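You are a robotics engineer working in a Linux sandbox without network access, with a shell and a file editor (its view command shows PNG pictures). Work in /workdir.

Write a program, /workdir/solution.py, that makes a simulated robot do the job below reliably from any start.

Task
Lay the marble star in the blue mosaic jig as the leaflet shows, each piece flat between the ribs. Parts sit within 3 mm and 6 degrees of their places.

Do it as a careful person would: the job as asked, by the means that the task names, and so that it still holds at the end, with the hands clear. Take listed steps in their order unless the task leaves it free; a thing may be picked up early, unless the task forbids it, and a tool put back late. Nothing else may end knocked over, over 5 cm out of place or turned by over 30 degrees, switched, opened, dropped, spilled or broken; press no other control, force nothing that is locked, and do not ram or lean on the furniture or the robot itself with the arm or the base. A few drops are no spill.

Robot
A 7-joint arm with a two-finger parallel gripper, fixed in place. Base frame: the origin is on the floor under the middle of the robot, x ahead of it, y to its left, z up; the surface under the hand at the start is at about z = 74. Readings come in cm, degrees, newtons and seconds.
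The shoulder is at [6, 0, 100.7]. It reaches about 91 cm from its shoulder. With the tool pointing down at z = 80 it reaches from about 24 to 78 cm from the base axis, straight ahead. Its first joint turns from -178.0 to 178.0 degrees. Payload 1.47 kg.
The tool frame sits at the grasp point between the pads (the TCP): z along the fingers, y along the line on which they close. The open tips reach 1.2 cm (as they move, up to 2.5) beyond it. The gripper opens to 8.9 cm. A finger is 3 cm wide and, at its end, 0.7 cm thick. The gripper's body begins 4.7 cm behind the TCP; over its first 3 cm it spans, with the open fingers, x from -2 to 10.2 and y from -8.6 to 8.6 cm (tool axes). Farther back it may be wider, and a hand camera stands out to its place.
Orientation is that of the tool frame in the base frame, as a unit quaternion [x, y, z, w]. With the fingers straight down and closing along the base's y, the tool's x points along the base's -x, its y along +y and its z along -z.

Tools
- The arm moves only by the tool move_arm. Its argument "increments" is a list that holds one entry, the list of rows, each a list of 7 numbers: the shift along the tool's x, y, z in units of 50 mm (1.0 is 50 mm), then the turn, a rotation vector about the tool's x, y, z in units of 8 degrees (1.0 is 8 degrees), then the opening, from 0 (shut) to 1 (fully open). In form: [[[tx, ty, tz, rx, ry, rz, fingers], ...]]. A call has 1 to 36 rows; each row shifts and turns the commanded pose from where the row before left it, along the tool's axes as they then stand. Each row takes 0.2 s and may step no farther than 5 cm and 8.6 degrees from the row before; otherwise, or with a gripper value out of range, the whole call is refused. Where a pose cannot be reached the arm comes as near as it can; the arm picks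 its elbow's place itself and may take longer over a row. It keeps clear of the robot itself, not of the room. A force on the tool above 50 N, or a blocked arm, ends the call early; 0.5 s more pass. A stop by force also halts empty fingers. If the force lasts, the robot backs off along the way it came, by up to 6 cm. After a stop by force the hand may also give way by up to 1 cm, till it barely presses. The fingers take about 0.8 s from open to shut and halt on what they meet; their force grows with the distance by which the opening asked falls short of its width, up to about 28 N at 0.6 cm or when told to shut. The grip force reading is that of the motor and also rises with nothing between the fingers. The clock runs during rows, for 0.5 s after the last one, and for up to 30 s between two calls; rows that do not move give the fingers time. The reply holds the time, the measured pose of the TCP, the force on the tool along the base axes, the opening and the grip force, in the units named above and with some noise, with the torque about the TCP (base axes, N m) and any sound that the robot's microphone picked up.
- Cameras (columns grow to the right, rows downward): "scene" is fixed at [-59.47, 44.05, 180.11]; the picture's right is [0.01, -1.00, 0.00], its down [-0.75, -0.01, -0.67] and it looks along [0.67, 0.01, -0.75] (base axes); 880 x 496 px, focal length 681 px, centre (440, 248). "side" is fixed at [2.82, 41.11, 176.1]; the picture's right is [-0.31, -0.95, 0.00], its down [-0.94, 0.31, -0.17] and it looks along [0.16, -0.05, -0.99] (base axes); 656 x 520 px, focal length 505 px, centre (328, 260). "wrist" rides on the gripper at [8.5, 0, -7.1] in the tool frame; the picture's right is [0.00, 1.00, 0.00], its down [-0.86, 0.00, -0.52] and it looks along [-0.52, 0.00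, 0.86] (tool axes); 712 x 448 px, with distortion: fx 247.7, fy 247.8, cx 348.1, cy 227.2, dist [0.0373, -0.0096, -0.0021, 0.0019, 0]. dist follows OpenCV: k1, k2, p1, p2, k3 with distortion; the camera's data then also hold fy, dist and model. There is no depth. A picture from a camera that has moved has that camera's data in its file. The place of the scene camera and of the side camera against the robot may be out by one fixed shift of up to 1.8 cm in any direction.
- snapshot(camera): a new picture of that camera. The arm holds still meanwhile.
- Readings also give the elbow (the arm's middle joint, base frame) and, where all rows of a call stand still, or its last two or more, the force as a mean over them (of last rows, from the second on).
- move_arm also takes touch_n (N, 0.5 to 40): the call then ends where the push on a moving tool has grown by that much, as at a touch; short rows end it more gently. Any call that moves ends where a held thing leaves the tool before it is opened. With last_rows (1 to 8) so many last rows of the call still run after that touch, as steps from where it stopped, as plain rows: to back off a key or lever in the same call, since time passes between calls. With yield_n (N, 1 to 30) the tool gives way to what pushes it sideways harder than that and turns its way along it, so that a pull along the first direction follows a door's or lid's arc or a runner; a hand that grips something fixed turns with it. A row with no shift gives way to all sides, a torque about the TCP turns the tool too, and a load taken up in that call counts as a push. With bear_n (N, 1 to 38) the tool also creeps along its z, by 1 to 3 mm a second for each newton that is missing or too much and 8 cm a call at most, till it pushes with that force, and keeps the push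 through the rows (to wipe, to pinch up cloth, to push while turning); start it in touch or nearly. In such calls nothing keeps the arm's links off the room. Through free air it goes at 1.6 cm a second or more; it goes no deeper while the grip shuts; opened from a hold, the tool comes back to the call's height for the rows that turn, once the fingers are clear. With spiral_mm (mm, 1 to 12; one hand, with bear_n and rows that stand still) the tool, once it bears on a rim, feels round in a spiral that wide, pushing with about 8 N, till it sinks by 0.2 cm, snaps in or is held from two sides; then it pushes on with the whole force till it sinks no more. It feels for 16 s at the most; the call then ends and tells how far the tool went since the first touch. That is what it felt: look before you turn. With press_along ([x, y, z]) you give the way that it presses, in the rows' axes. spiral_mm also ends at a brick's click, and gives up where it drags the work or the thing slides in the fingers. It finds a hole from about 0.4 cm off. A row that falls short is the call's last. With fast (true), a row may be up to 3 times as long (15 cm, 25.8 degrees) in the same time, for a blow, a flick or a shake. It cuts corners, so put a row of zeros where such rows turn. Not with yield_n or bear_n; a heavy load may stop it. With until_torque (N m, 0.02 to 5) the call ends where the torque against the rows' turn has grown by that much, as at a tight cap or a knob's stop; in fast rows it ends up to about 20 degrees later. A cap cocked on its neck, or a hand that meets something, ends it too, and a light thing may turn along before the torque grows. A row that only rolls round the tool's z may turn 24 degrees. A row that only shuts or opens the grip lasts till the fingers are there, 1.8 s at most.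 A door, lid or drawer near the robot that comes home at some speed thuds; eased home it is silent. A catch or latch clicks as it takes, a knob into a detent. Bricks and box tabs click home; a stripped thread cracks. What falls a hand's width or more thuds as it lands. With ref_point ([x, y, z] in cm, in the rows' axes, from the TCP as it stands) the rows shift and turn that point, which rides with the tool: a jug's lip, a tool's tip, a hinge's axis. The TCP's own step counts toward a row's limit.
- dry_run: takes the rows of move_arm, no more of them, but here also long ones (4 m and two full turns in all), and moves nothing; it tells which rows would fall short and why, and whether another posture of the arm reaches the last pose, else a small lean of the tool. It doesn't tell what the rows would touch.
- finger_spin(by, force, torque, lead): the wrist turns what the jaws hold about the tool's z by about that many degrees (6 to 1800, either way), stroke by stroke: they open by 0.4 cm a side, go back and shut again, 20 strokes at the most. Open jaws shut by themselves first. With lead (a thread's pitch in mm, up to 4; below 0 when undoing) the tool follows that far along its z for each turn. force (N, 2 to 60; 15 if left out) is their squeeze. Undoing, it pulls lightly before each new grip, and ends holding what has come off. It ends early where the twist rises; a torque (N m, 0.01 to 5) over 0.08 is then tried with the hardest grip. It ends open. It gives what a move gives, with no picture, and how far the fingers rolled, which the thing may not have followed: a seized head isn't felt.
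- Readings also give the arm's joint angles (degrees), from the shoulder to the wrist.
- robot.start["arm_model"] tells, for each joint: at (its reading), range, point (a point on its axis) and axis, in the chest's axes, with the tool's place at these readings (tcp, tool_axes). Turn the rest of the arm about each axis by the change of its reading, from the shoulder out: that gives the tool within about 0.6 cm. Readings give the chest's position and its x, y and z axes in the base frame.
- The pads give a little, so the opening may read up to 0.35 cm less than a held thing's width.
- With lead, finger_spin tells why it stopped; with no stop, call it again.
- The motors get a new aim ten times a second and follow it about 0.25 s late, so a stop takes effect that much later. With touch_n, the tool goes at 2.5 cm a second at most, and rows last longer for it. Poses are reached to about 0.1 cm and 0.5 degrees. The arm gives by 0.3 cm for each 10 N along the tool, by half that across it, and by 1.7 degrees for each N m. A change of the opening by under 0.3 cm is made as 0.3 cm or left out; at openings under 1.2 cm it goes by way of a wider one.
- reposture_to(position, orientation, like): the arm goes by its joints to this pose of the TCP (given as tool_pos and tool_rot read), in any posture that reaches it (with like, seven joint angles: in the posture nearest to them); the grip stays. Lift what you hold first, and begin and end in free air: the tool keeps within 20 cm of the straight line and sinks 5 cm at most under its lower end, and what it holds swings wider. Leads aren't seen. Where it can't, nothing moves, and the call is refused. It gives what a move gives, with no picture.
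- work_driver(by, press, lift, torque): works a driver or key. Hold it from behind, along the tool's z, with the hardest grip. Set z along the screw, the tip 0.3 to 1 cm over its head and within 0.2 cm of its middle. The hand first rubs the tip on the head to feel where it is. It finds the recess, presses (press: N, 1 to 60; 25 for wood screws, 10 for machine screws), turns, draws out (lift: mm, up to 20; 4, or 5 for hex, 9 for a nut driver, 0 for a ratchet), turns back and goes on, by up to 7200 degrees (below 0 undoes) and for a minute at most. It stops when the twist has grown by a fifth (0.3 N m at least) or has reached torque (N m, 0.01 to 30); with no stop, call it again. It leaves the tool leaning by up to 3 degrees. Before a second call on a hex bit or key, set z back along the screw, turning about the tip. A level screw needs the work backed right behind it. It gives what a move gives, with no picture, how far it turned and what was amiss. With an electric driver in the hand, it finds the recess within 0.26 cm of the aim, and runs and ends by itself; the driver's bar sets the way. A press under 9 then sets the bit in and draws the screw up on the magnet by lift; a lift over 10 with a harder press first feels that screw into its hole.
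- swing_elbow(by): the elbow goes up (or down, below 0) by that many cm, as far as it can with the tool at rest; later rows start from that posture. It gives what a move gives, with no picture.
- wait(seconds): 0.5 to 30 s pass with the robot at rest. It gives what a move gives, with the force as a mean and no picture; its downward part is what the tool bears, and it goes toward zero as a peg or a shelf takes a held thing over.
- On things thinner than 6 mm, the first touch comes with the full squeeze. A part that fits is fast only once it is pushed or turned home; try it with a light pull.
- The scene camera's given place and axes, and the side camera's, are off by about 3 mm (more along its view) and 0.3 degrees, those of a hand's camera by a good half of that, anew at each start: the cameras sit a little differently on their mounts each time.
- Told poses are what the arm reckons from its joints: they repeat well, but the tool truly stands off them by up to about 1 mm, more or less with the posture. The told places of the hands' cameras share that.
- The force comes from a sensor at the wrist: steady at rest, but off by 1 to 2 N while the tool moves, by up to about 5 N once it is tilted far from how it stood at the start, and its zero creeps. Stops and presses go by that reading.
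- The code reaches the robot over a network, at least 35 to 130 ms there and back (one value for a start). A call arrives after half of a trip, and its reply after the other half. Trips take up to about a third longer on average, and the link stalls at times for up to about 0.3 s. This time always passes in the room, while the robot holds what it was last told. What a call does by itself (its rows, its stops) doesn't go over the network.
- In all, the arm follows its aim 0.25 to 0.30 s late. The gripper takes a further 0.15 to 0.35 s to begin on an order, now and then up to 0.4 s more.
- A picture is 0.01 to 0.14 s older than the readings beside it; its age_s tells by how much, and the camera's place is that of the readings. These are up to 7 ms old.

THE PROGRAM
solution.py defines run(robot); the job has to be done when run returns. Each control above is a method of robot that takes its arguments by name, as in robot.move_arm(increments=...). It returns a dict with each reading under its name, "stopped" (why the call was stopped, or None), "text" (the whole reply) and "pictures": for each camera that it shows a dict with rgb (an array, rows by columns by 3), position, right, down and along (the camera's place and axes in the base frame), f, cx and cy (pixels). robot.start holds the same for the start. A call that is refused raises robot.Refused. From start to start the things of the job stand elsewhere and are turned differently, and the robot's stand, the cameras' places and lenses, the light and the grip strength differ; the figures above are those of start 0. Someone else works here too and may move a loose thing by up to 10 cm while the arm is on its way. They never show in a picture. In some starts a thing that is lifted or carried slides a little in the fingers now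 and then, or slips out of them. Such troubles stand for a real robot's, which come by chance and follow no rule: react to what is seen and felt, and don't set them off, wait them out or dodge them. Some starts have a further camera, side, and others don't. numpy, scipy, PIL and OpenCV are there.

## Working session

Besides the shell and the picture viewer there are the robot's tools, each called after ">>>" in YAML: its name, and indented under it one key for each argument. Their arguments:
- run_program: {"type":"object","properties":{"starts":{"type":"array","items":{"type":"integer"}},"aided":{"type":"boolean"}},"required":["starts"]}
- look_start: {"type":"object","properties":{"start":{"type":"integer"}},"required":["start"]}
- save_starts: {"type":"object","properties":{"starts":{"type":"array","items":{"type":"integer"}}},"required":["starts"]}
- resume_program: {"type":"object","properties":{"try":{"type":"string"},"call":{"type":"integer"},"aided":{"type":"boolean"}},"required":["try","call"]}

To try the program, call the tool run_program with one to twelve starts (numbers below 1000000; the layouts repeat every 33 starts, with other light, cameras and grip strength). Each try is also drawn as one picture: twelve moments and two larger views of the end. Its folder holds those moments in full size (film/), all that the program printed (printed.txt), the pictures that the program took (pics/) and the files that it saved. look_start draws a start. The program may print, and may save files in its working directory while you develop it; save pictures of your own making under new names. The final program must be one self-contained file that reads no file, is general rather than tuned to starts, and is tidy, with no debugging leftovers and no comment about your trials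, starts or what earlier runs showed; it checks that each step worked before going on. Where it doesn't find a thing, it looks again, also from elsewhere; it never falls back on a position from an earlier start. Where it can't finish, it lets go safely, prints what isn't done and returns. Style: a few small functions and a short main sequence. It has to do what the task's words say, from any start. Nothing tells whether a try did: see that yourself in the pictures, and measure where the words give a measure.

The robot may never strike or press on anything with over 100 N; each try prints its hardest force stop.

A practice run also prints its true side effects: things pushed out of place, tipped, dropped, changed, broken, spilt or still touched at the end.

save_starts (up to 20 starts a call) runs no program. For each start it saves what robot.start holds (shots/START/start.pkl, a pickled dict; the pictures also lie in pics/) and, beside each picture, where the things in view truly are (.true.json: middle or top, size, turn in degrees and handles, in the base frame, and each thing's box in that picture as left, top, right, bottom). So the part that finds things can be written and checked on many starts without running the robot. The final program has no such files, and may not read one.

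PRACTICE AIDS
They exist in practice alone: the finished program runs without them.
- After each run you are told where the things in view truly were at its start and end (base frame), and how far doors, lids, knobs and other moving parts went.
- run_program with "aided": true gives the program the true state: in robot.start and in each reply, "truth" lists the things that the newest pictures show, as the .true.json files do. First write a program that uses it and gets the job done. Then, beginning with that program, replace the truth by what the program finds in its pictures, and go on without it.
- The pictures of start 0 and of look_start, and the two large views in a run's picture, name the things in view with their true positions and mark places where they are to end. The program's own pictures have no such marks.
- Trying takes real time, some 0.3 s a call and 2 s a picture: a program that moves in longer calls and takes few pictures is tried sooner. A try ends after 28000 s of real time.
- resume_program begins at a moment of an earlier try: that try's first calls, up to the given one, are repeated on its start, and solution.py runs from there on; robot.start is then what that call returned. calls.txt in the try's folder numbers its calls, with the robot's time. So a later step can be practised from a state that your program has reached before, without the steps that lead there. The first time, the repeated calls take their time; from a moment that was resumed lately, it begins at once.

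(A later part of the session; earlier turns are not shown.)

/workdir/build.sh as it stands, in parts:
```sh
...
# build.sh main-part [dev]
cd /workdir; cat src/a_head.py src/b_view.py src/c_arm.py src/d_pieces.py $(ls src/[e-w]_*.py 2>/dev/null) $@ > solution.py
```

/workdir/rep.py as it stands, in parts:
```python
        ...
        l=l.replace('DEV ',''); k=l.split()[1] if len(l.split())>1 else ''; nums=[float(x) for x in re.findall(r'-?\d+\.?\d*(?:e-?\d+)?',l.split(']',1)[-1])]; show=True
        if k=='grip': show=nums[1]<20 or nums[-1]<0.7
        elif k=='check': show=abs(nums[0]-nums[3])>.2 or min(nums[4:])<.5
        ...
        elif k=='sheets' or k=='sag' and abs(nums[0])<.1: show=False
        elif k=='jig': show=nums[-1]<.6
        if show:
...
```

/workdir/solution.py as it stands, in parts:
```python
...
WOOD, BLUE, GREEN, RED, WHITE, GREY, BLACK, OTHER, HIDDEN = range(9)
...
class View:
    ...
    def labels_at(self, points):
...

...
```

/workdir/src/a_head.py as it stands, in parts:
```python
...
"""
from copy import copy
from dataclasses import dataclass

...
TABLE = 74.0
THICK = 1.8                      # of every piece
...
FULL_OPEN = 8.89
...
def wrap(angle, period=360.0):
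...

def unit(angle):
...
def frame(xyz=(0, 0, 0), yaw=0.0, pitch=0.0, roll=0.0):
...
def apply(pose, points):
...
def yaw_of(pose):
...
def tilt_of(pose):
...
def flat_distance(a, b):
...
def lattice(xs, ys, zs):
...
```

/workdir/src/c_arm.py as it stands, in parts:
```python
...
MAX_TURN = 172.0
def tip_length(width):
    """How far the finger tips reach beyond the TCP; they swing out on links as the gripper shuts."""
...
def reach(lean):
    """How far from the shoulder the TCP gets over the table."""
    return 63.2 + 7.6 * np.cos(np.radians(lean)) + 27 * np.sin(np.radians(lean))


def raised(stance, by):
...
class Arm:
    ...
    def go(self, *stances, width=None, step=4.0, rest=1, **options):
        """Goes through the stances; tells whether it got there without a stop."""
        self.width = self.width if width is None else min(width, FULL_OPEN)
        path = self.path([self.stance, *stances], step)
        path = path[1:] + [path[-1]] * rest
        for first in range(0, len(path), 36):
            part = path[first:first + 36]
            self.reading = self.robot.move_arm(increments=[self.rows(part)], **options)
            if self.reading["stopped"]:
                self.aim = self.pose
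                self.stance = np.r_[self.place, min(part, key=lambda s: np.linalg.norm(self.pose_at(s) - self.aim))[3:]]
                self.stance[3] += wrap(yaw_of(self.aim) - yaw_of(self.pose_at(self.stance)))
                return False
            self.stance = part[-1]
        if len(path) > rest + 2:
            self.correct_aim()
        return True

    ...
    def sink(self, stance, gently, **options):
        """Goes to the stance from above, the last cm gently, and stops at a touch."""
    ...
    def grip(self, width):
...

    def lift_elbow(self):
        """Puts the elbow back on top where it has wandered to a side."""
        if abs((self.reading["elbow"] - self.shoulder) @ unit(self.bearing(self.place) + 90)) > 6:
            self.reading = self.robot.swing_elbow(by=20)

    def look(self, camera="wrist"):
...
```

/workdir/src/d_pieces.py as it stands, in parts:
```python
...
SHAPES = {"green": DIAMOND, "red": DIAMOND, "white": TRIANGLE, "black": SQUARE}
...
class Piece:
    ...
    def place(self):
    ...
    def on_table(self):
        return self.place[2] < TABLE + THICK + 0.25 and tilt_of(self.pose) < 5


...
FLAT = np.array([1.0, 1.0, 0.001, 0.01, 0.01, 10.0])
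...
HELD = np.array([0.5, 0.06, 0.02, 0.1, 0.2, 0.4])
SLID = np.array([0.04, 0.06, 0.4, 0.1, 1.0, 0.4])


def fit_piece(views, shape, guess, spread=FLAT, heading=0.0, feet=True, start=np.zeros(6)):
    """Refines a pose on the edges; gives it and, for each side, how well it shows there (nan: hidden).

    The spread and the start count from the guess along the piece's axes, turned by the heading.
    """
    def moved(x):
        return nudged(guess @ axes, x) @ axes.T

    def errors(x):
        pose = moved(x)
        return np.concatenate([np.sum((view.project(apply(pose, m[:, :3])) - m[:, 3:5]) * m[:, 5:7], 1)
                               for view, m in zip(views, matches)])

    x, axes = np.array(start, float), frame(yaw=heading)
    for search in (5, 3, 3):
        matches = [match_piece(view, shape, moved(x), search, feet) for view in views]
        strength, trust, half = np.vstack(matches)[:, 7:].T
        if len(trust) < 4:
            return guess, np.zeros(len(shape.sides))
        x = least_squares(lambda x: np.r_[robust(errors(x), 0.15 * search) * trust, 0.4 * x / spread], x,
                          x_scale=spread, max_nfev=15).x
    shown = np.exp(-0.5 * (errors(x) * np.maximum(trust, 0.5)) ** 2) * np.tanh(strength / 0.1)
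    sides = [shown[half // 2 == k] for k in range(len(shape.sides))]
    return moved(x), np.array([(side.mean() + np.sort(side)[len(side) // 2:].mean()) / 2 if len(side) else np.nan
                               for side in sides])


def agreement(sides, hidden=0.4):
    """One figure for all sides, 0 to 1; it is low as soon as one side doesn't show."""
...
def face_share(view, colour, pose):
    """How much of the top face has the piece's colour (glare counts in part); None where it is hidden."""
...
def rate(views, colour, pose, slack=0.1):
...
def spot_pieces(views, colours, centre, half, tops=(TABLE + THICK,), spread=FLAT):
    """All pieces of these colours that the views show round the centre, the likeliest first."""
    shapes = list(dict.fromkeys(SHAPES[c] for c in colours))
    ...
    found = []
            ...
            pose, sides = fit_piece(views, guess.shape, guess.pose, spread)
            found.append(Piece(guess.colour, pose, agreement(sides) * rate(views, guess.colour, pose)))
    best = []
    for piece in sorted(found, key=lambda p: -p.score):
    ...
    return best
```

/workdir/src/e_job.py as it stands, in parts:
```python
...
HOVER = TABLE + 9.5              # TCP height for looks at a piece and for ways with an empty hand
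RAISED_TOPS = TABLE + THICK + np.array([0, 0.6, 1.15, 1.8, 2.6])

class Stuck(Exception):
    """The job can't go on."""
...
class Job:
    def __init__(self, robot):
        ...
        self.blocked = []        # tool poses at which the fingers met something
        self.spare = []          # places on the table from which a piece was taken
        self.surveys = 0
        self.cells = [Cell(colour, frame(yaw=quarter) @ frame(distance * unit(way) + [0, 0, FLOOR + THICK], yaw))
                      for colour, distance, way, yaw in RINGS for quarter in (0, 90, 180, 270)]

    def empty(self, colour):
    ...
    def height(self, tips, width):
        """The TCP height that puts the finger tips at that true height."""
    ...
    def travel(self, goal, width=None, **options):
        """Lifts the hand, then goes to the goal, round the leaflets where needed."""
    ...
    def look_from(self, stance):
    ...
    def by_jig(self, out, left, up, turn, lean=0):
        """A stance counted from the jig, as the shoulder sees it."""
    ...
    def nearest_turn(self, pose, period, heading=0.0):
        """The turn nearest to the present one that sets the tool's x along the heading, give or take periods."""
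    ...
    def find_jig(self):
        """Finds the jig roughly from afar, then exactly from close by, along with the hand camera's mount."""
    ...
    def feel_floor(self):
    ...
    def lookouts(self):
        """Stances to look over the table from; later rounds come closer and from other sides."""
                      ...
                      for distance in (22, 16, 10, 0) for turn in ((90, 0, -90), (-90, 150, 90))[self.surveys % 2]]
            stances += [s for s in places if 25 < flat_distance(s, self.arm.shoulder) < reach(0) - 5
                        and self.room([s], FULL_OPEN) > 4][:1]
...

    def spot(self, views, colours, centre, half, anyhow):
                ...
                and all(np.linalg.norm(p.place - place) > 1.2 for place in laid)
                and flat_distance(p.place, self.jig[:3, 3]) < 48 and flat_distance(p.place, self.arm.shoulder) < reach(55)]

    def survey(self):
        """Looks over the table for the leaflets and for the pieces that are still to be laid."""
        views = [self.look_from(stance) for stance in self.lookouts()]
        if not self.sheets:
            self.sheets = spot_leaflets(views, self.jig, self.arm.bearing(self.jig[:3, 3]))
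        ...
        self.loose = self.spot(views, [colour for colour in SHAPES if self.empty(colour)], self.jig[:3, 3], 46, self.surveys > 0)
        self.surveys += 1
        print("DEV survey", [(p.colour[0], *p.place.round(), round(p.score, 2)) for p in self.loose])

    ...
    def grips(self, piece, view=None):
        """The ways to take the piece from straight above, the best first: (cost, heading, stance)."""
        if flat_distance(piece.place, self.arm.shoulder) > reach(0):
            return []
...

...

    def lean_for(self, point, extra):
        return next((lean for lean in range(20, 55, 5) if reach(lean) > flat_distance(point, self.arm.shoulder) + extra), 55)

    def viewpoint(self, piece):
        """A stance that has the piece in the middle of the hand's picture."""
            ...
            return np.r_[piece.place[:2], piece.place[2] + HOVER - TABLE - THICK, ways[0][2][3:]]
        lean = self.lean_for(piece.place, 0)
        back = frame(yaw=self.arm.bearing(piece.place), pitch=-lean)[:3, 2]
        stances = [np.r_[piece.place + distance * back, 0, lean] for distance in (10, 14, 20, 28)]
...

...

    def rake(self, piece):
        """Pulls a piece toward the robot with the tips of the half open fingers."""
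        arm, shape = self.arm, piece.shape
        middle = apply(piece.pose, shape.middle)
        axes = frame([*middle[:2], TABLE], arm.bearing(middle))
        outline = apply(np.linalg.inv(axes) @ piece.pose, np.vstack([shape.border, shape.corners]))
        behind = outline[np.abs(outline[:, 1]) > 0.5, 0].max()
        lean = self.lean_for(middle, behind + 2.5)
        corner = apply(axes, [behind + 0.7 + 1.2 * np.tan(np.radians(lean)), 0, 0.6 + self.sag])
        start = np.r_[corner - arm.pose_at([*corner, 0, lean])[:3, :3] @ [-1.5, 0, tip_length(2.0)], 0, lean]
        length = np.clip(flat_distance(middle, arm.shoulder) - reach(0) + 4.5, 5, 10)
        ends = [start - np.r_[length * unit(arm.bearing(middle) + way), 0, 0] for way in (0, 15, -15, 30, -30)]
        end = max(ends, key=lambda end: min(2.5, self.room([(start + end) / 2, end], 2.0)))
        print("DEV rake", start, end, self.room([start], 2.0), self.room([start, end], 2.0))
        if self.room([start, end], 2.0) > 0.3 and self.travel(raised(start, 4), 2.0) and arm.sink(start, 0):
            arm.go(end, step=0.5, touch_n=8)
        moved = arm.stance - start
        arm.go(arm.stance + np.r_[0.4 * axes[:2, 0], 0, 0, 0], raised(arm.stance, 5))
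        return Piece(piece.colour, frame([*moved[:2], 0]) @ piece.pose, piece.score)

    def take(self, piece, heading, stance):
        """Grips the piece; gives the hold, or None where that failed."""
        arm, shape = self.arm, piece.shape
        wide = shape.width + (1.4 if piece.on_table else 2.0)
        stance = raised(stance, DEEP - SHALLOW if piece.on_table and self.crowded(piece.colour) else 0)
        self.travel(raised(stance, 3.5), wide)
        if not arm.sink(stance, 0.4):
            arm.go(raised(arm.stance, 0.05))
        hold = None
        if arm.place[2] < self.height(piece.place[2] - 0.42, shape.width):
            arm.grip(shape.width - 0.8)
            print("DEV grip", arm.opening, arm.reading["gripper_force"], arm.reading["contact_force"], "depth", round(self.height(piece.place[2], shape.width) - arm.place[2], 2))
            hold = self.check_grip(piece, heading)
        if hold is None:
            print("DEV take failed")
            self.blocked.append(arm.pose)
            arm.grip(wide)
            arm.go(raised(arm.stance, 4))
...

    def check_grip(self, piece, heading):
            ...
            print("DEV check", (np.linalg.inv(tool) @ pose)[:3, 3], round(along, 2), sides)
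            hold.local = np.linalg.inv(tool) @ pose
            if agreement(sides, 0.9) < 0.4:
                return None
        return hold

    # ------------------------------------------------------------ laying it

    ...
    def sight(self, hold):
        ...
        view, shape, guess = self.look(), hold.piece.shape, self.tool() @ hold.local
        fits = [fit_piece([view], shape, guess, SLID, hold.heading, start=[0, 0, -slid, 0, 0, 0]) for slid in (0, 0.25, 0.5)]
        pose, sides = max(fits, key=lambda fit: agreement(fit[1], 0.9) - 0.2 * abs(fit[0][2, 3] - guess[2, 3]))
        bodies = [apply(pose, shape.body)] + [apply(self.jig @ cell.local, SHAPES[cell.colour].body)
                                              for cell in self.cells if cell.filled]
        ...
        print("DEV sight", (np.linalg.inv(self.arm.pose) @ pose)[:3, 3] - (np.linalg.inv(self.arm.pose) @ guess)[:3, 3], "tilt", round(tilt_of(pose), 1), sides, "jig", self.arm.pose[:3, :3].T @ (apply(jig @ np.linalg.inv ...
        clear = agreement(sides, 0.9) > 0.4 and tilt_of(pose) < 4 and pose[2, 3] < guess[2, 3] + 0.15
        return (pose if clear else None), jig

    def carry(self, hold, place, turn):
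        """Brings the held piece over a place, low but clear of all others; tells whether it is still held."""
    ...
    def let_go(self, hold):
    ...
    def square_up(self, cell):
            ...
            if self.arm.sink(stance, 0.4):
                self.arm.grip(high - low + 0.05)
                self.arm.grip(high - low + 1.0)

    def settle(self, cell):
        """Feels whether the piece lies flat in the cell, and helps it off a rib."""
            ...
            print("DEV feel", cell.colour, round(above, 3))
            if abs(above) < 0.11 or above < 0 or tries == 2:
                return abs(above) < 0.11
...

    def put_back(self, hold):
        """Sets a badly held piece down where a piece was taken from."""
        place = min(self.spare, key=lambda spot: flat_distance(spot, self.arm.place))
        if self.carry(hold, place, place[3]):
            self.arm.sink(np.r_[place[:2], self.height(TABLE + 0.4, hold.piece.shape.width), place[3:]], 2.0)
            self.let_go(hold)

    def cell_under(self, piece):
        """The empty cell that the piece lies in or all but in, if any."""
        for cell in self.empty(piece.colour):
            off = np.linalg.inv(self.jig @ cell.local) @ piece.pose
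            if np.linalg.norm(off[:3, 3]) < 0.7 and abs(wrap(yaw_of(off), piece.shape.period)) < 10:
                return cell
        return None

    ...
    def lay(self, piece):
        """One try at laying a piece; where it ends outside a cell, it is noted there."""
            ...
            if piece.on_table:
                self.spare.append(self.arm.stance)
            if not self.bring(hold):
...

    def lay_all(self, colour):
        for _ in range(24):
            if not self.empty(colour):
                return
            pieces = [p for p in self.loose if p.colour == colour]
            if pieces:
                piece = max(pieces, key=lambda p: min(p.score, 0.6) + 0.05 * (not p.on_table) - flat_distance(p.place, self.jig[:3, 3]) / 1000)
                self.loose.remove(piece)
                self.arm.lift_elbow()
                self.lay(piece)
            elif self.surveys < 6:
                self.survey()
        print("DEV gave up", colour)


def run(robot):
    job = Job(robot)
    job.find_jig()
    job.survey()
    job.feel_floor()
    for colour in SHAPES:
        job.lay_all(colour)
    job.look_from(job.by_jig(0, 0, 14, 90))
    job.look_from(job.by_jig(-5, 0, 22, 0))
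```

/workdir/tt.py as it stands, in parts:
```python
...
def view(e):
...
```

```bash
cd /workdir && python - <<'EOF'
import re
def sub(f,a,b,n=1):
    s=open(f).read(); assert s.count(a)>=1,(f,a); assert n==0 or s.count(a)==n,(f,a,s.count(a)); open(f,'w').write(s.replace(a,b))
C='src/c_arm.py'; D='src/d_pieces.py'; E='src/e_job.py'
sub(C,'''    """How far from the shoulder the TCP gets over the table."""
    return 63.2 + 7.6 * np.cos(np.radians(lean)) + 27 * np.sin(np.radians(lean))
''','''    """How far from the shoulder the TCP gets, low over the table, with the arm stretched."""
    cos, sin, _ = unit(lean)
    return np.sqrt(64.9 ** 2 - (23.4 - 24.7 * cos + 7.6 * sin) ** 2) + 24.7 * sin + 7.6 * cos
''')
sub(C,'''"""Goes through the stances; tells whether it got there without a stop."""''','''"""Goes through the stances; tells whether it got there."""''')
sub(C,'''            if self.reading["stopped"]:
''','''            if self.reading["stopped"] or np.linalg.norm(self.place - self.aim[:3, 3]) > 0.8:
''')
sub(C,'''    def lift_elbow(self):
        """Puts the elbow back on top where it has wandered to a side."""
        if abs((self.reading["elbow"] - self.shoulder) @ unit(self.bearing(self.place) + 90)) > 6:
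            self.reading = self.robot.swing_elbow(by=20)
''','''    def straighten(self):
        """Puts the elbow back on top and undoes the twist that the upper arm gathers as the hand turns."""
        if abs(self.reading["joint angles"][2]) > 30:
            self.reading = self.robot.swing_elbow(by=20)
        if abs(self.reading["joint angles"][2]) > 50:
            bearing, turn = self.bearing(self.place), self.stance[3]
            upright = np.r_[(self.shoulder + 44 * unit(bearing))[:2], TABLE + 21, turn, 0]
            self.go(raised(self.stance, max(0, upright[2] - self.stance[2])), upright)
            self.reading = self.robot.swing_elbow(by=20)
            with suppress(self.robot.Refused):
                self.reading = self.robot.reposture_to(
                    position=list(self.reading["tool_pos"]), orientation=list(self.reading["tool_rot"]),
                    like=[float(angle) for angle in (bearing, 0, 0, 120, 0, 60, -turn)])
            self.aim = self.pose
''')
sub('src/a_head.py','from copy import copy\n','from contextlib import suppress\nfrom copy import copy\n')
sub(D,'''        return self.place[2] < TABLE + THICK + 0.25 and tilt_of(self.pose) < 5
''','''        return self.place[2] < TABLE + THICK + 0.42
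''')
sub(D,'SLID = np.array([0.04, 0.06, 0.4, 0.1, 1.0, 0.4])','CARRIED = np.array([0.05, 0.06, 0.07, 0.1, 0.5, 0.4])')
sub(D,'''def fit_piece(views, shape, guess, spread=FLAT, heading=0.0, feet=True, start=np.zeros(6)):''','''def fit_piece(views, shape, guess, spread=FLAT, heading=0.0, feet=True):''')
sub(D,'''    The spread and the start count from the guess''','''    The spread counts from the guess''')
sub(D,'np.array(start, float), frame','np.zeros(6), frame')
sub(D,'''            found.append(Piece(guess.colour, pose, agreement(sides) * rate(views, guess.colour, pose)))
''','''            piece = Piece(guess.colour, pose, agreement(sides) * rate(views, guess.colour, pose))
            if piece.on_table and spread is not FLAT:
                piece.pose = fit_piece(views, piece.shape, frame([*piece.place[:2], TABLE + THICK], yaw_of(pose)))[0]
            found.append(piece)
''')
s=open(E).read()
a=s.index('    def rake(self'); b=s.index('    def take(self')
s=s[:a]+'''    def rake(self, piece):
        """Pulls a piece toward the robot with the tips of the half open fingers; gives it where it should now lie."""
        arm, shape = self.arm, piece.shape
        middle = apply(piece.pose, shape.middle)
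        bearing, distance = arm.bearing(middle), flat_distance(middle, arm.shoulder)
        outline = apply(np.linalg.inv(frame(middle, bearing)) @ piece.pose, np.vstack([shape.border, shape.corners]))
        behind = distance + outline[np.abs(outline[:, 1]) > 0.5, 0].max() + 0.7
        for lean in range(20, 61, 5):
            ahead, _, down = frame(pitch=-lean)[:3, :3] @ [-1.5, 0, -tip_length(2.0)]
            out = behind + 1.2 * np.tan(np.radians(lean)) - ahead
            if out < reach(lean) - 1:
                break
        start = np.r_[(arm.shoulder + min(out, reach(lean) - 0.3) * unit(bearing))[:2], TABLE + 0.6 + self.sag - down, 0, lean]
        shift = self.free_way(middle, start, np.clip(distance - GRIP_REACH + 4.5, 5, 10))
        print("DEV rake", start, shift, self.room([start], 2.0), self.room([start, start + shift], 2.0))
        arm.straighten()
        if self.room([start, start + shift], 2.0) < 0.3 or not self.travel(raised(start, 4), 2.0):
            return piece
        arm.sink(start, 0)
        if arm.place[2] < start[2] + 0.9:
            arm.go(raised(arm.stance + shift, 0.1), step=0.5, touch_n=8)
        moved = arm.stance - start
        arm.go(arm.stance - 0.04 * moved, raised(arm.stance, 5))
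        return Piece(piece.colour, frame([*moved[:2], 0]) @ piece.pose, piece.score)

    def free_way(self, middle, start, length):
        """The shift of a raking stance toward the robot that has most bare table and room ahead of it."""
        ways = []
        for way in self.arm.bearing(middle) + 180 + np.array([0, 15, -15, 30, -30]):
            lane = apply(frame([*middle[:2], TABLE], way), lattice(np.arange(3, length + 4), np.arange(-3, 4), [0]))
            bare = np.any([view.labels_at(lane) == WOOD for view in self.overview], 0).mean()
            shift = np.r_[length * unit(way), 0, 0]
            room = self.room([start + shift / 2, start + shift], 2.0)
            ways.append((min(2, room) + 4 * bare - 0.03 * len(ways), shift))
        return max(ways, key=lambda way: way[0])[1]

'''+s[b:]
a=s.index('    def put_back(self'); b=s.index('    def cell_under')
s=s[:a]+'''    def put_back(self, hold):
        """Sets a badly held piece down as one of its shape lay before."""
        shape = hold.piece.shape
        spot = min(self.spare, default=hold.piece, key=lambda p: flat_distance(p.place, self.arm.place) + 99 * (p.shape is not shape))
        self.spare = [p for p in self.spare if p is not spot]
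        turn = np.clip(self.nearest_turn(spot.pose, shape.period, hold.heading), -MAX_TURN, MAX_TURN)
        stances = [np.r_[spot.place[:2], self.height(TABLE + 0.4, shape.width), way, 0] for way in (turn, 180 - MAX_TURN, 150, -150)]
        stance = max(stances, key=lambda s: min(1, self.room([s], shape.width + 0.6)))
        if self.carry(hold, stance, stance[3]):
            self.arm.sink(stance, 2.0)
            self.let_go(hold)

'''+s[b:]
a=s.index('    def lay_all(self')
s=s[:a]+'''    def lay_all(self, colour):
        """Fills the empty cells of one colour, looking round again where no piece of it is known."""
        while self.empty(colour):
            pieces = [p for p in self.loose if p.colour == colour]
            self.tries[colour] += 1
            if self.tries[colour] > MAX_TRIES or not pieces and self.surveys >= MAX_SURVEYS:
                raise Stuck(f"a {colour} {SHAPES[colour].name} could not be " + ("laid" if pieces else "found"))
            self.arm.straighten()
            if pieces:
                piece = max(pieces, key=lambda p: min(p.score, 0.6) + 0.05 * (not p.on_table)
                            - flat_distance(p.place, self.jig[:3, 3]) / 1000)
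                self.loose.remove(piece)
                self.lay(piece)
            else:
                self.survey()

    def inspect(self):
        """Looks whether the laid pieces are still in their cells, and feels those that it isn't sure of."""
        first = np.clip(self.arm.stance[3], -90, 90)
        views = [self.look_from(self.by_jig(0, 0, 17, turn)) for turn in (first, first - np.copysign(120, first))]
        for cell in self.cells:
            if cell.filled:
                goal = self.jig @ cell.local
                pose, sides = fit_piece(views, SHAPES[cell.colour], goal, FLAT, feet=False)
                face = max(face_share(view, cell.colour, pose) or 0 for view in views)
                print("DEV inspect", cell.colour, round(flat_distance(pose[:3, 3], goal[:3, 3]), 2), round(wrap(yaw_of(pose) - yaw_of(goal)), 1), round(face, 2), round(agreement(sides, 0.9), 2))
                if flat_distance(pose[:3, 3], goal[:3, 3]) > 0.25 or face < 0.7:
                    cell.filled = self.settle(cell)

    def retire(self):
        """Sets down what the hand may still hold and takes the hand clear."""
        arm = self.arm
        if arm.opening > arm.width + 0.4:
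            arm.sink(np.r_[arm.stance[:2], self.height(TABLE + 0.4, arm.opening), arm.stance[3:]], 2.0)
            arm.grip(arm.opening + 0.6)
        self.travel(np.r_[(arm.shoulder + 45 * unit(arm.bearing(arm.place)))[:2], TABLE + 30, arm.stance[3], 0], arm.width)
        arm.grip(FULL_OPEN)


def run(robot):
    job = Job(robot)
    try:
        job.find_jig()
        job.survey()
        job.feel_floor()
        while colours := [colour for colour in SHAPES if job.empty(colour)]:
            job.lay_all(colours[0])
            job.inspect()
    except (Stuck, robot.Refused) as trouble:
        print("Stopped:", trouble)
    job.retire()
    missing = [f"{len(job.empty(c))} {c} {SHAPES[c].name}(s)" for c in SHAPES if job.empty(c)]
    print("Not laid: " + ", ".join(missing) if missing else "The star is laid.")
'''
open(E,'w').write(s)
sub(E,'''RAISED_TOPS = TABLE''','''GRIP_REACH = reach(0) - 1.7      # pieces farther out are raked in first
MAX_TRIES, MAX_SURVEYS = 30, 9
RAISED_TOPS = TABLE''')
sub(E,'''        self.spare = []          # places on the table from which a piece was taken
        self.surveys = 0
''','''        self.spare = []          # pieces as they lay before they were taken from the table
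        self.overview = []       # the views of the last survey
        self.surveys = 0
        self.tries = dict.fromkeys(SHAPES, 0)
''')
sub(E,'< reach(0) - 5','< GRIP_REACH - 5')
sub(E,'''flat_distance(p.place, self.arm.shoulder) < reach(55)]''','''flat_distance(p.place, self.arm.shoulder) < reach(60) + 1]''')
sub(E,'''        views = [self.look_from(stance) for stance in self.lookouts()]
''','''        self.arm.straighten()
        views = [self.look_from(stance) for stance in self.lookouts()]
''')
sub(E,'''        self.surveys += 1
''','''        self.overview = views
        self.surveys += 1
''')
sub(E,'self.arm.shoulder) > reach(0):','self.arm.shoulder) > GRIP_REACH:')
sub(E,'''    def lean_for(self, point, extra):
        return next((lean for lean in range(20, 55, 5) if reach(lean) > flat_distance(point, self.arm.shoulder) + extra), 55)

''','')
sub(E,'''        lean = self.lean_for(piece.place, 0)
''','''        lean = next((lean for lean in range(20, 55, 5) if reach(lean) > flat_distance(piece.place, self.arm.shoulder)), 55)
''')
sub(E,'''self.height(piece.place[2] - 0.42, shape.width)''','''self.height(piece.place[2] - (0.45 if piece.on_table else 0.25), shape.width)''')
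sub(E,'''            hold.local = np.linalg.inv(tool) @ pose
            if agreement(sides, 0.9) < 0.4:
                return None
''','''            hold.local = np.linalg.inv(tool) @ pose
            if agreement(sides, 0.9) < 0.4:
                return None
            if abs(hold.local[0, 3] - along) < 0.3:
                hold.local[0, 3] = (hold.local[0, 3] + along) / 2
''')
sub(E,'''        fits = [fit_piece([view], shape, guess, SLID, hold.heading, start=[0, 0, -slid, 0, 0, 0]) for slid in (0, 0.25, 0.5)]
        pose, sides = max(fits, key=lambda fit: agreement(fit[1], 0.9) - 0.2 * abs(fit[0][2, 3] - guess[2, 3]))
''','''        fits = [(*fit_piece([view], shape, frame([0, 0, -slid]) @ guess, CARRIED, hold.heading), slid) for slid in SLIDES]
        pose, sides, _ = max(fits, key=lambda fit: agreement(fit[1], 0.9) - 0.1 * (fit[2] > 0)
                             - 2 * abs(fit[0][2, 3] + fit[2] - guess[2, 3]))
''')
sub(E,'pose[2, 3] < guess[2, 3] + 0.15','pose[2, 3] < guess[2, 3] + 0.2')
sub(E,'''GRIP_REACH = reach''','''SLIDES = (0, 0.25, 0.4, 0.55)    # how far a piece may have sunk in the fingers on its way
GRIP_REACH = reach''')
sub(E,'''                self.arm.grip(high - low + 0.05)
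''','''                self.arm.grip(high - low - 0.8)
''')
sub(E,'abs(above) < 0.11','abs(above) < 0.1',2)
sub(E,'self.spare.append(self.arm.stance)','self.spare.append(piece)')
EOF
sed -i "s/nums\[1\]<20/nums[1]<12/; s/elif k=='jig': /elif k=='inspect': show=nums[0]>.2 or abs(nums[1])>3 or nums[2]<.75\n        elif k=='jig': /" rep.py
./build.sh src/z_dev.py && python - <<'EOF'
import numpy as np
from solution import *
for lean in (0,20,40,60):
    a=frame(pitch=-lean)[:3,:3]@[-1.5,0,-2.5]; b=(frame(pitch=-lean)@frame(roll=180))[:3,:3]@[-1.5,0,2.5]; print(lean,a,b,reach(lean))
EOF
```

```text
0 [-1.5  0.  -2.5] [-1.5 -0.  -2.5] 72.48697866290279
20 [-0.55  0.   -2.86] [-0.55 -0.   -2.86] 80.42960914318583
40 [ 0.46  0.   -2.88] [ 0.46 -0.   -2.88] 85.91971977899608
60 [ 1.42  0.   -2.55] [ 1.42 -0.   -2.55] 87.6498530276769
```

>>> run_program:
  starts: [23,1,2,3,4,5]
  aided: true

```text
start 23: the program ran to its end; ended at 666 s after 350 calls; force stops 0; side effects: none; picture: runs/009_start23/film.png
truly, at the start (base frame, cm): green marble diamond middle [43.2, 24.7, 74.9], turned -26.0 degrees; red marble diamond middle [54.7, 25.5, 74.9], turned 24.0 degrees; green marble diamond middle [79.7, -20.7, 74.9], turned -100.0 degrees; red marble diamond middle [79.7, 36.2, 74.9], turned 164.0 degrees; green marble diamond middle [72.2, -7.1, 74.9], turned -38.0 degrees; red marble diamond middle [43.5, -5.6, 74.9], turned -178.0 degrees; green marble diamond middle [43.4, 3.4, 74.9], turned 148.0 degrees; red marble diamond middle [44.3, 16.5, 74.9], turned 13.0 degrees; white marble triangle middle [50.4, 35.1, 74.9], turned 168.0 degrees; white marble triangle middle [35.8, -15.3, 74.9], turned -38.0 degrees; white marble triangle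 middle [63.9, 35.4, 74.9], turned -14.0 degrees; white marble triangle middle [58.9, -13.3, 74.9], turned -4.0 degrees; black marble square middle [66.9, 25.7, 74.9], turned -111.0 degrees; black marble square middle [52.1, -16.1, 74.9], turned -77.0 degrees; black marble square middle [43.2, 33.0, 74.9], turned 168.0 degrees; black marble square middle [44.5, -13.8, 74.9], turned -95.0 degrees
truly, at the end (base frame, cm): green marble diamond middle [58.5, 14.1, 75.7], turned -67.0 degrees; red marble diamond middle [65.1, 7.6, 75.7], turned -22.0 degrees; green marble diamond middle [55.9, 7.6, 75.7], turned -157.0 degrees; red marble diamond middle [58.6, 5.0, 75.7], turned 67.0 degrees; green marble diamond middle [65.1, 11.4, 75.7], turned 22.0 degrees; red marble diamond middle [62.4, 14.1, 75.7], turned -113.0 degrees; green marble diamond middle [62.3, 5.0, 75.7], turned 113.0 degrees; red marble diamond middle [55.8, 11.4, 75.7], turned -23.0 degrees; white marble triangle middle [53.0, 9.6, 75.7], turned -180.0 degrees; white marble triangle middle [60.5, 16.9, 75.7], turned 90.0 degrees; white marble triangle middle [60.4, 2.1, 75.7], turned -90.0 degrees; white marble triangle middle [67.8, 9.4, 75.7], turned 0.0 degrees; black marble square middle [53.8, 16.0, 75.7], turned -90.0 degrees; black marble square middle [67.0, 3.0, 75.7], turned -90.0 degrees; black marble square middle [66.9, 16.0, 75.7], turned 180.0 degrees; black marble square middle [53.9, 3.0, 75.7], turned -89.0 degrees

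start 1: the program ran to its end; ended at 601 s after 322 calls; force stops 0; side effects: none; picture: runs/009_start1/film.png
truly, at the start (base frame, cm): green marble diamond middle [27.4, 56.1, 74.9], turned 115.0 degrees; red marble diamond middle [45.8, 64.6, 74.9], turned -37.0 degrees; green marble diamond middle [50.1, 29.7, 74.9], turned 39.0 degrees; red marble diamond middle [21.5, 67.4, 74.9], turned -2.0 degrees; green marble diamond middle [54.9, 38.1, 74.9], turned 133.0 degrees; red marble diamond middle [39.3, 25.3, 74.9], turned 47.0 degrees; green marble diamond middle [30.3, 29.2, 74.9], turned -6.0 degrees; red marble diamond middle [24.2, 38.0, 74.9], turned 46.0 degrees; white marble triangle middle [17.1, 53.3, 74.9], turned -38.0 degrees; white marble triangle middle [39.8, 11.5, 74.9], turned 87.0 degrees; white marble triangle middle [30.3, 75.3, 74.9], turned 68.0 degrees; white marble triangle middle [67.0, 33.8, 74.9], turned -57.0 degrees; black marble square middle [16.4, 42.5, 74.9], turned -114.0 degrees; black marble square middle [46.1, 20.1, 74.9], turned -41.0 degrees; black marble square middle [10.6, 58.8, 74.9], turned 112.0 degrees; black marble square middle [60.3, 41.9, 74.9], turned 60.0 degrees
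truly, at the end (base frame, cm): green marble diamond middle [37.6, 41.2, 75.7], turned 68.0 degrees; red marble diamond middle [35.0, 44.0, 75.7], turned 22.0 degrees; green marble diamond middle [41.4, 50.5, 75.7], turned 68.0 degrees; red marble diamond middle [41.5, 41.1, 75.7], turned -67.0 degrees; green marble diamond middle [34.9, 47.8, 75.7], turned 157.0 degrees; red marble diamond middle [37.6, 50.5, 75.7], turned 112.0 degrees; green marble diamond middle [44.2, 44.0, 75.7], turned -23.0 degrees; red marble diamond middle [44.2, 47.9, 75.7], turned 22.0 degrees; white marble triangle middle [44.8, 40.7, 75.7], turned -45.0 degrees; white marble triangle middle [34.4, 40.7, 75.7], turned -135.0 degrees; white marble triangle middle [34.3, 51.1, 75.7], turned 135.0 degrees; white marble triangle middle [44.8, 51.1, 75.7], turned 45.0 degrees; black marble square middle [39.5, 55.1, 75.7], turned -135.0 degrees; black marble square middle [39.5, 36.7, 75.7], turned -46.0 degrees; black marble square middle [30.4, 45.9, 75.7], turned 45.0 degrees; black marble square middle [48.8, 46.0, 75.7], turned 45.0 degrees

start 2: the program ran to its end; ended at 848 s after 428 calls; force stops 0; side effects: none; picture: runs/009_start2/film.png
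truly, at the start (base frame, cm): green marble diamond middle [11.3, 44.8, 74.9], turned -64.0 degrees; red marble diamond middle [23.0, 50.8, 74.9], turned 76.0 degrees; green marble diamond middle [47.0, 32.1, 74.9], turned 41.0 degrees; red marble diamond middle [35.4, 66.1, 74.9], turned 43.0 degrees; green marble diamond middle [59.3, 41.9, 74.9], turned 103.0 degrees; red marble diamond middle [39.5, 28.0, 74.9], turned 133.0 degrees; green marble diamond middle [29.3, 28.3, 74.9], turned -65.0 degrees; red marble diamond middle [22.2, 39.2, 74.9], turned 134.0 degrees; white marble triangle middle [12.1, 58.2, 74.9], turned -63.0 degrees; white marble triangle middle [45.4, 16.4, 74.9], turned 153.0 degrees; white marble triangle middle [30.6, 72.2, 74.9], turned -39.0 degrees; white marble triangle middle [52.9, 37.7, 74.9], turned 49.0 degrees; black marble square middle [5.5, 52.3, 74.9], turned 38.0 degrees; black marble square middle [52.7, 23.7, 74.9], turned -93.0 degrees; black marble square middle [21.0, 60.9, 74.9], turned -122.0 degrees; black marble square middle [66.0, 35.6, 74.9], turned -34.0 degrees
truly, at the end (base frame, cm): green marble diamond middle [37.6, 41.3, 75.7], turned -112.0 degrees; red marble diamond middle [44.0, 47.8, 75.7], turned 24.0 degrees; green marble diamond middle [41.5, 50.5, 75.7], turned 67.0 degrees; red marble diamond middle [35.0, 44.0, 75.7], turned 22.0 degrees; green marble diamond middle [35.0, 47.8, 75.7], turned 157.0 degrees; red marble diamond middle [41.4, 41.4, 75.7], turned 113.0 degrees; green marble diamond middle [44.3, 43.9, 75.7], turned -23.0 degrees; red marble diamond middle [37.6, 50.5, 75.7], turned 112.0 degrees; white marble triangle middle [12.1, 58.2, 74.9], turned -63.0 degrees;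 white marble triangle middle [45.4, 16.4, 74.9], turned 153.0 degrees; white marble triangle middle [30.6, 72.2, 74.9], turned -39.0 degrees; white marble triangle middle [47.3, 46.2, 75.8], turned 6.0 degrees; black marble square middle [5.5, 52.3, 74.9], turned 38.0 degrees; black marble square middle [52.7, 23.7, 74.9], turned -93.0 degrees; black marble square middle [21.0, 60.9, 74.9], turned -122.0 degrees; black marble square middle [66.0, 35.6, 74.9], turned -34.0 degrees

start 3: the program ran to its end; ended at 591 s after 324 calls; force stops 0; side effects: none; picture: runs/009_start3/film.png
truly, at the start (base frame, cm): green marble diamond middle [41.4, 16.8, 74.9], turned -52.0 degrees; red marble diamond middle [50.9, 16.9, 74.9], turned 99.0 degrees; green marble diamond middle [62.0, -17.4, 74.9], turned -112.0 degrees; red marble diamond middle [63.0, 15.8, 74.9], turned -135.0 degrees; green marble diamond middle [62.9, -3.8, 74.9], turned -113.0 degrees; red marble diamond middle [31.9, -15.5, 74.9], turned 2.0 degrees; green marble diamond middle [36.9, -7.3, 74.9], turned 36.0 degrees; red marble diamond middle [30.6, 8.4, 74.9], turned 164.0 degrees; white marble triangle middle [43.6, 27.5, 74.9], turned 128.0 degrees; white marble triangle middle [30.0, -22.5, 74.9], turned -111.0 degrees; white marble triangle middle [75.3, 23.7, 74.9], turned -127.0 degrees; white marble triangle middle [51.8, -16.5, 74.9], turned -10.0 degrees; black marble square middle [32.0, 26.5, 74.9], turned -89.0 degrees; black marble square middle [39.3, -27.4, 74.9], turned -100.0 degrees; black marble square middle [54.3, 28.4, 74.9], turned 94.0 degrees; black marble square middle [62.2, -27.0, 74.9], turned 90.0 degrees
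truly, at the end (base frame, cm): green marble diamond middle [52.3, -5.1, 75.7], turned -68.0 degrees; red marble diamond middle [48.5, -5.0, 75.7], turned 67.0 degrees; green marble diamond middle [54.9, 1.4, 75.7], turned -157.0 degrees; red marble diamond middle [52.3, 4.1, 75.7], turned -112.0 degrees; green marble diamond middle [48.5, 4.0, 75.7], turned -67.0 degrees; red marble diamond middle [55.0, -2.5, 75.7], turned -23.0 degrees; green marble diamond middle [45.8, -2.4, 75.7], turned 22.0 degrees; red marble diamond middle [45.8, 1.5, 75.7], turned 158.0 degrees; white marble triangle middle [50.4, 6.8, 75.7], turned 90.0 degrees; white marble triangle middle [50.4, -7.8, 75.7], turned -89.0 degrees; white marble triangle middle [43.1, -0.6, 75.7], turned 180.0 degrees; white marble triangle middle [57.7, -0.6, 75.7], turned 1.0 degrees; black marble square middle [56.8, -7.0, 75.7], turned 180.0 degrees; black marble square middle [43.9, -7.0, 75.7], turned -90.0 degrees; black marble square middle [56.9, 6.0, 75.7], turned 90.0 degrees; black marble square middle [43.8, 6.1, 75.7], turned 180.0 degrees

start 4: the program ran to its end; ended at 640 s after 338 calls; force stops 0; side effects: none; picture: runs/009_start4/film.png
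truly, at the start (base frame, cm): green marble diamond middle [12.3, 49.6, 74.9], turned 54.0 degrees; red marble diamond middle [20.0, 54.4, 74.9], turned 141.0 degrees; green marble diamond middle [40.7, 34.1, 74.9], turned 36.0 degrees; red marble diamond middle [30.6, 61.2, 74.9], turned 58.0 degrees; green marble diamond middle [53.5, 47.7, 74.9], turned -50.0 degrees; red marble diamond middle [33.4, 24.9, 74.9], turned 60.0 degrees; green marble diamond middle [24.0, 27.4, 74.9], turned 59.0 degrees; red marble diamond middle [19.4, 41.2, 74.9], turned 145.0 degrees; white marble triangle middle [9.7, 57.6, 74.9], turned -26.0 degrees; white marble triangle middle [39.1, 16.0, 74.9], turned -153.0 degrees; white marble triangle middle [23.5, 72.2, 74.9], turned -94.0 degrees; white marble triangle middle [51.8, 29.2, 74.9], turned -53.0 degrees; black marble square middle [1.6, 50.9, 74.9], turned -42.0 degrees; black marble square middle [44.6, 23.5, 74.9], turned -129.0 degrees; black marble square middle [15.1, 65.2, 74.9], turned 14.0 degrees; black marble square middle [59.1, 38.0, 74.9], turned 13.0 degrees
truly, at the end (base frame, cm): green marble diamond middle [37.0, 44.0, 75.7], turned -22.0 degrees; red marble diamond middle [30.5, 50.5, 75.7], turned 112.0 degrees; green marble diamond middle [34.4, 50.5, 75.7], turned 67.0 degrees; red marble diamond middle [37.0, 47.8, 75.7], turned 23.0 degrees; green marble diamond middle [28.0, 47.8, 75.7], turned -23.0 degrees; red marble diamond middle [28.0, 44.0, 75.7], turned 22.0 degrees; green marble diamond middle [30.6, 41.3, 75.7], turned 67.0 degrees; red marble diamond middle [34.3, 41.3, 75.7], turned 113.0 degrees; white marble triangle middle [27.3, 40.8, 75.7], turned -135.0 degrees; white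 marble triangle middle [37.6, 51.2, 75.7], turned 45.0 degrees; white marble triangle middle [27.3, 51.2, 75.7], turned 135.0 degrees; white marble triangle middle [37.7, 40.7, 75.7], turned -44.0 degrees; black marble square middle [32.5, 55.1, 75.7], turned -44.0 degrees; black marble square middle [41.7, 45.9, 75.7], turned -135.0 degrees; black marble square middle [32.5, 36.7, 75.7], turned -45.0 degrees; black marble square middle [23.2, 45.9, 75.7], turned 46.0 degrees

start 5: the program ran to its end; ended at 630 s after 333 calls; force stops 0; side effects: none; picture: runs/009_start5/film.png
truly, at the start (base frame, cm): green marble diamond middle [10.6, 45.6, 74.9], turned 49.0 degrees; red marble diamond middle [19.3, 55.0, 74.9], turned 45.0 degrees; green marble diamond middle [41.5, 32.9, 74.9], turned -138.0 degrees; red marble diamond middle [26.5, 65.9, 74.9], turned -109.0 degrees; green marble diamond middle [53.3, 48.1, 74.9], turned -45.0 degrees; red marble diamond middle [32.8, 26.4, 74.9], turned 46.0 degrees; green marble diamond middle [23.4, 29.5, 74.9], turned -15.0 degrees; red marble diamond middle [14.2, 37.0, 74.9], turned -72.0 degrees; white marble triangle middle [6.7, 60.4, 74.9], turned -137.0 degrees; white marble triangle middle [34.9, 14.8, 74.9], turned -142.0 degrees; white marble triangle middle [22.3, 74.1, 74.9], turned -1.0 degrees; white marble triangle middle [48.4, 29.0, 74.9], turned -5.0 degrees; black marble square middle [3.1, 48.6, 74.9], turned 18.0 degrees; black marble square middle [43.0, 21.0, 74.9], turned 140.0 degrees; black marble square middle [15.9, 62.0, 74.9], turned -42.0 degrees; black marble square middle [55.8, 36.2, 74.9], turned 53.0 degrees
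truly, at the end (base frame, cm): green marble diamond middle [30.6, 41.4, 75.7], turned 67.0 degrees; red marble diamond middle [37.0, 47.8, 75.7], turned 23.0 degrees; green marble diamond middle [34.4, 50.5, 75.7], turned -113.0 degrees; red marble diamond middle [34.3, 41.3, 75.7], turned -68.0 degrees; green marble diamond middle [27.8, 47.8, 75.7], turned -22.0 degrees; red marble diamond middle [28.0, 44.1, 75.7], turned 22.0 degrees; green marble diamond middle [37.1, 44.0, 75.7], turned -23.0 degrees; red marble diamond middle [30.5, 50.6, 75.7], turned -68.0 degrees; white marble triangle middle [27.2, 40.7, 75.7], turned -135.0 degrees; white marble triangle middle [27.3, 51.2, 75.7], turned 135.0 degrees; white marble triangle middle [37.6, 40.7, 75.7], turned -44.0 degrees; white marble triangle middle [37.6, 51.0, 75.7], turned 46.0 degrees; black marble square middle [32.5, 55.1, 75.7], turned -45.0 degrees; black marble square middle [32.4, 36.6, 75.7], turned 135.0 degrees; black marble square middle [23.3, 45.9, 75.7], turned -45.0 degrees; black marble square middle [41.6, 45.9, 75.7], turned 45.0 degrees
```

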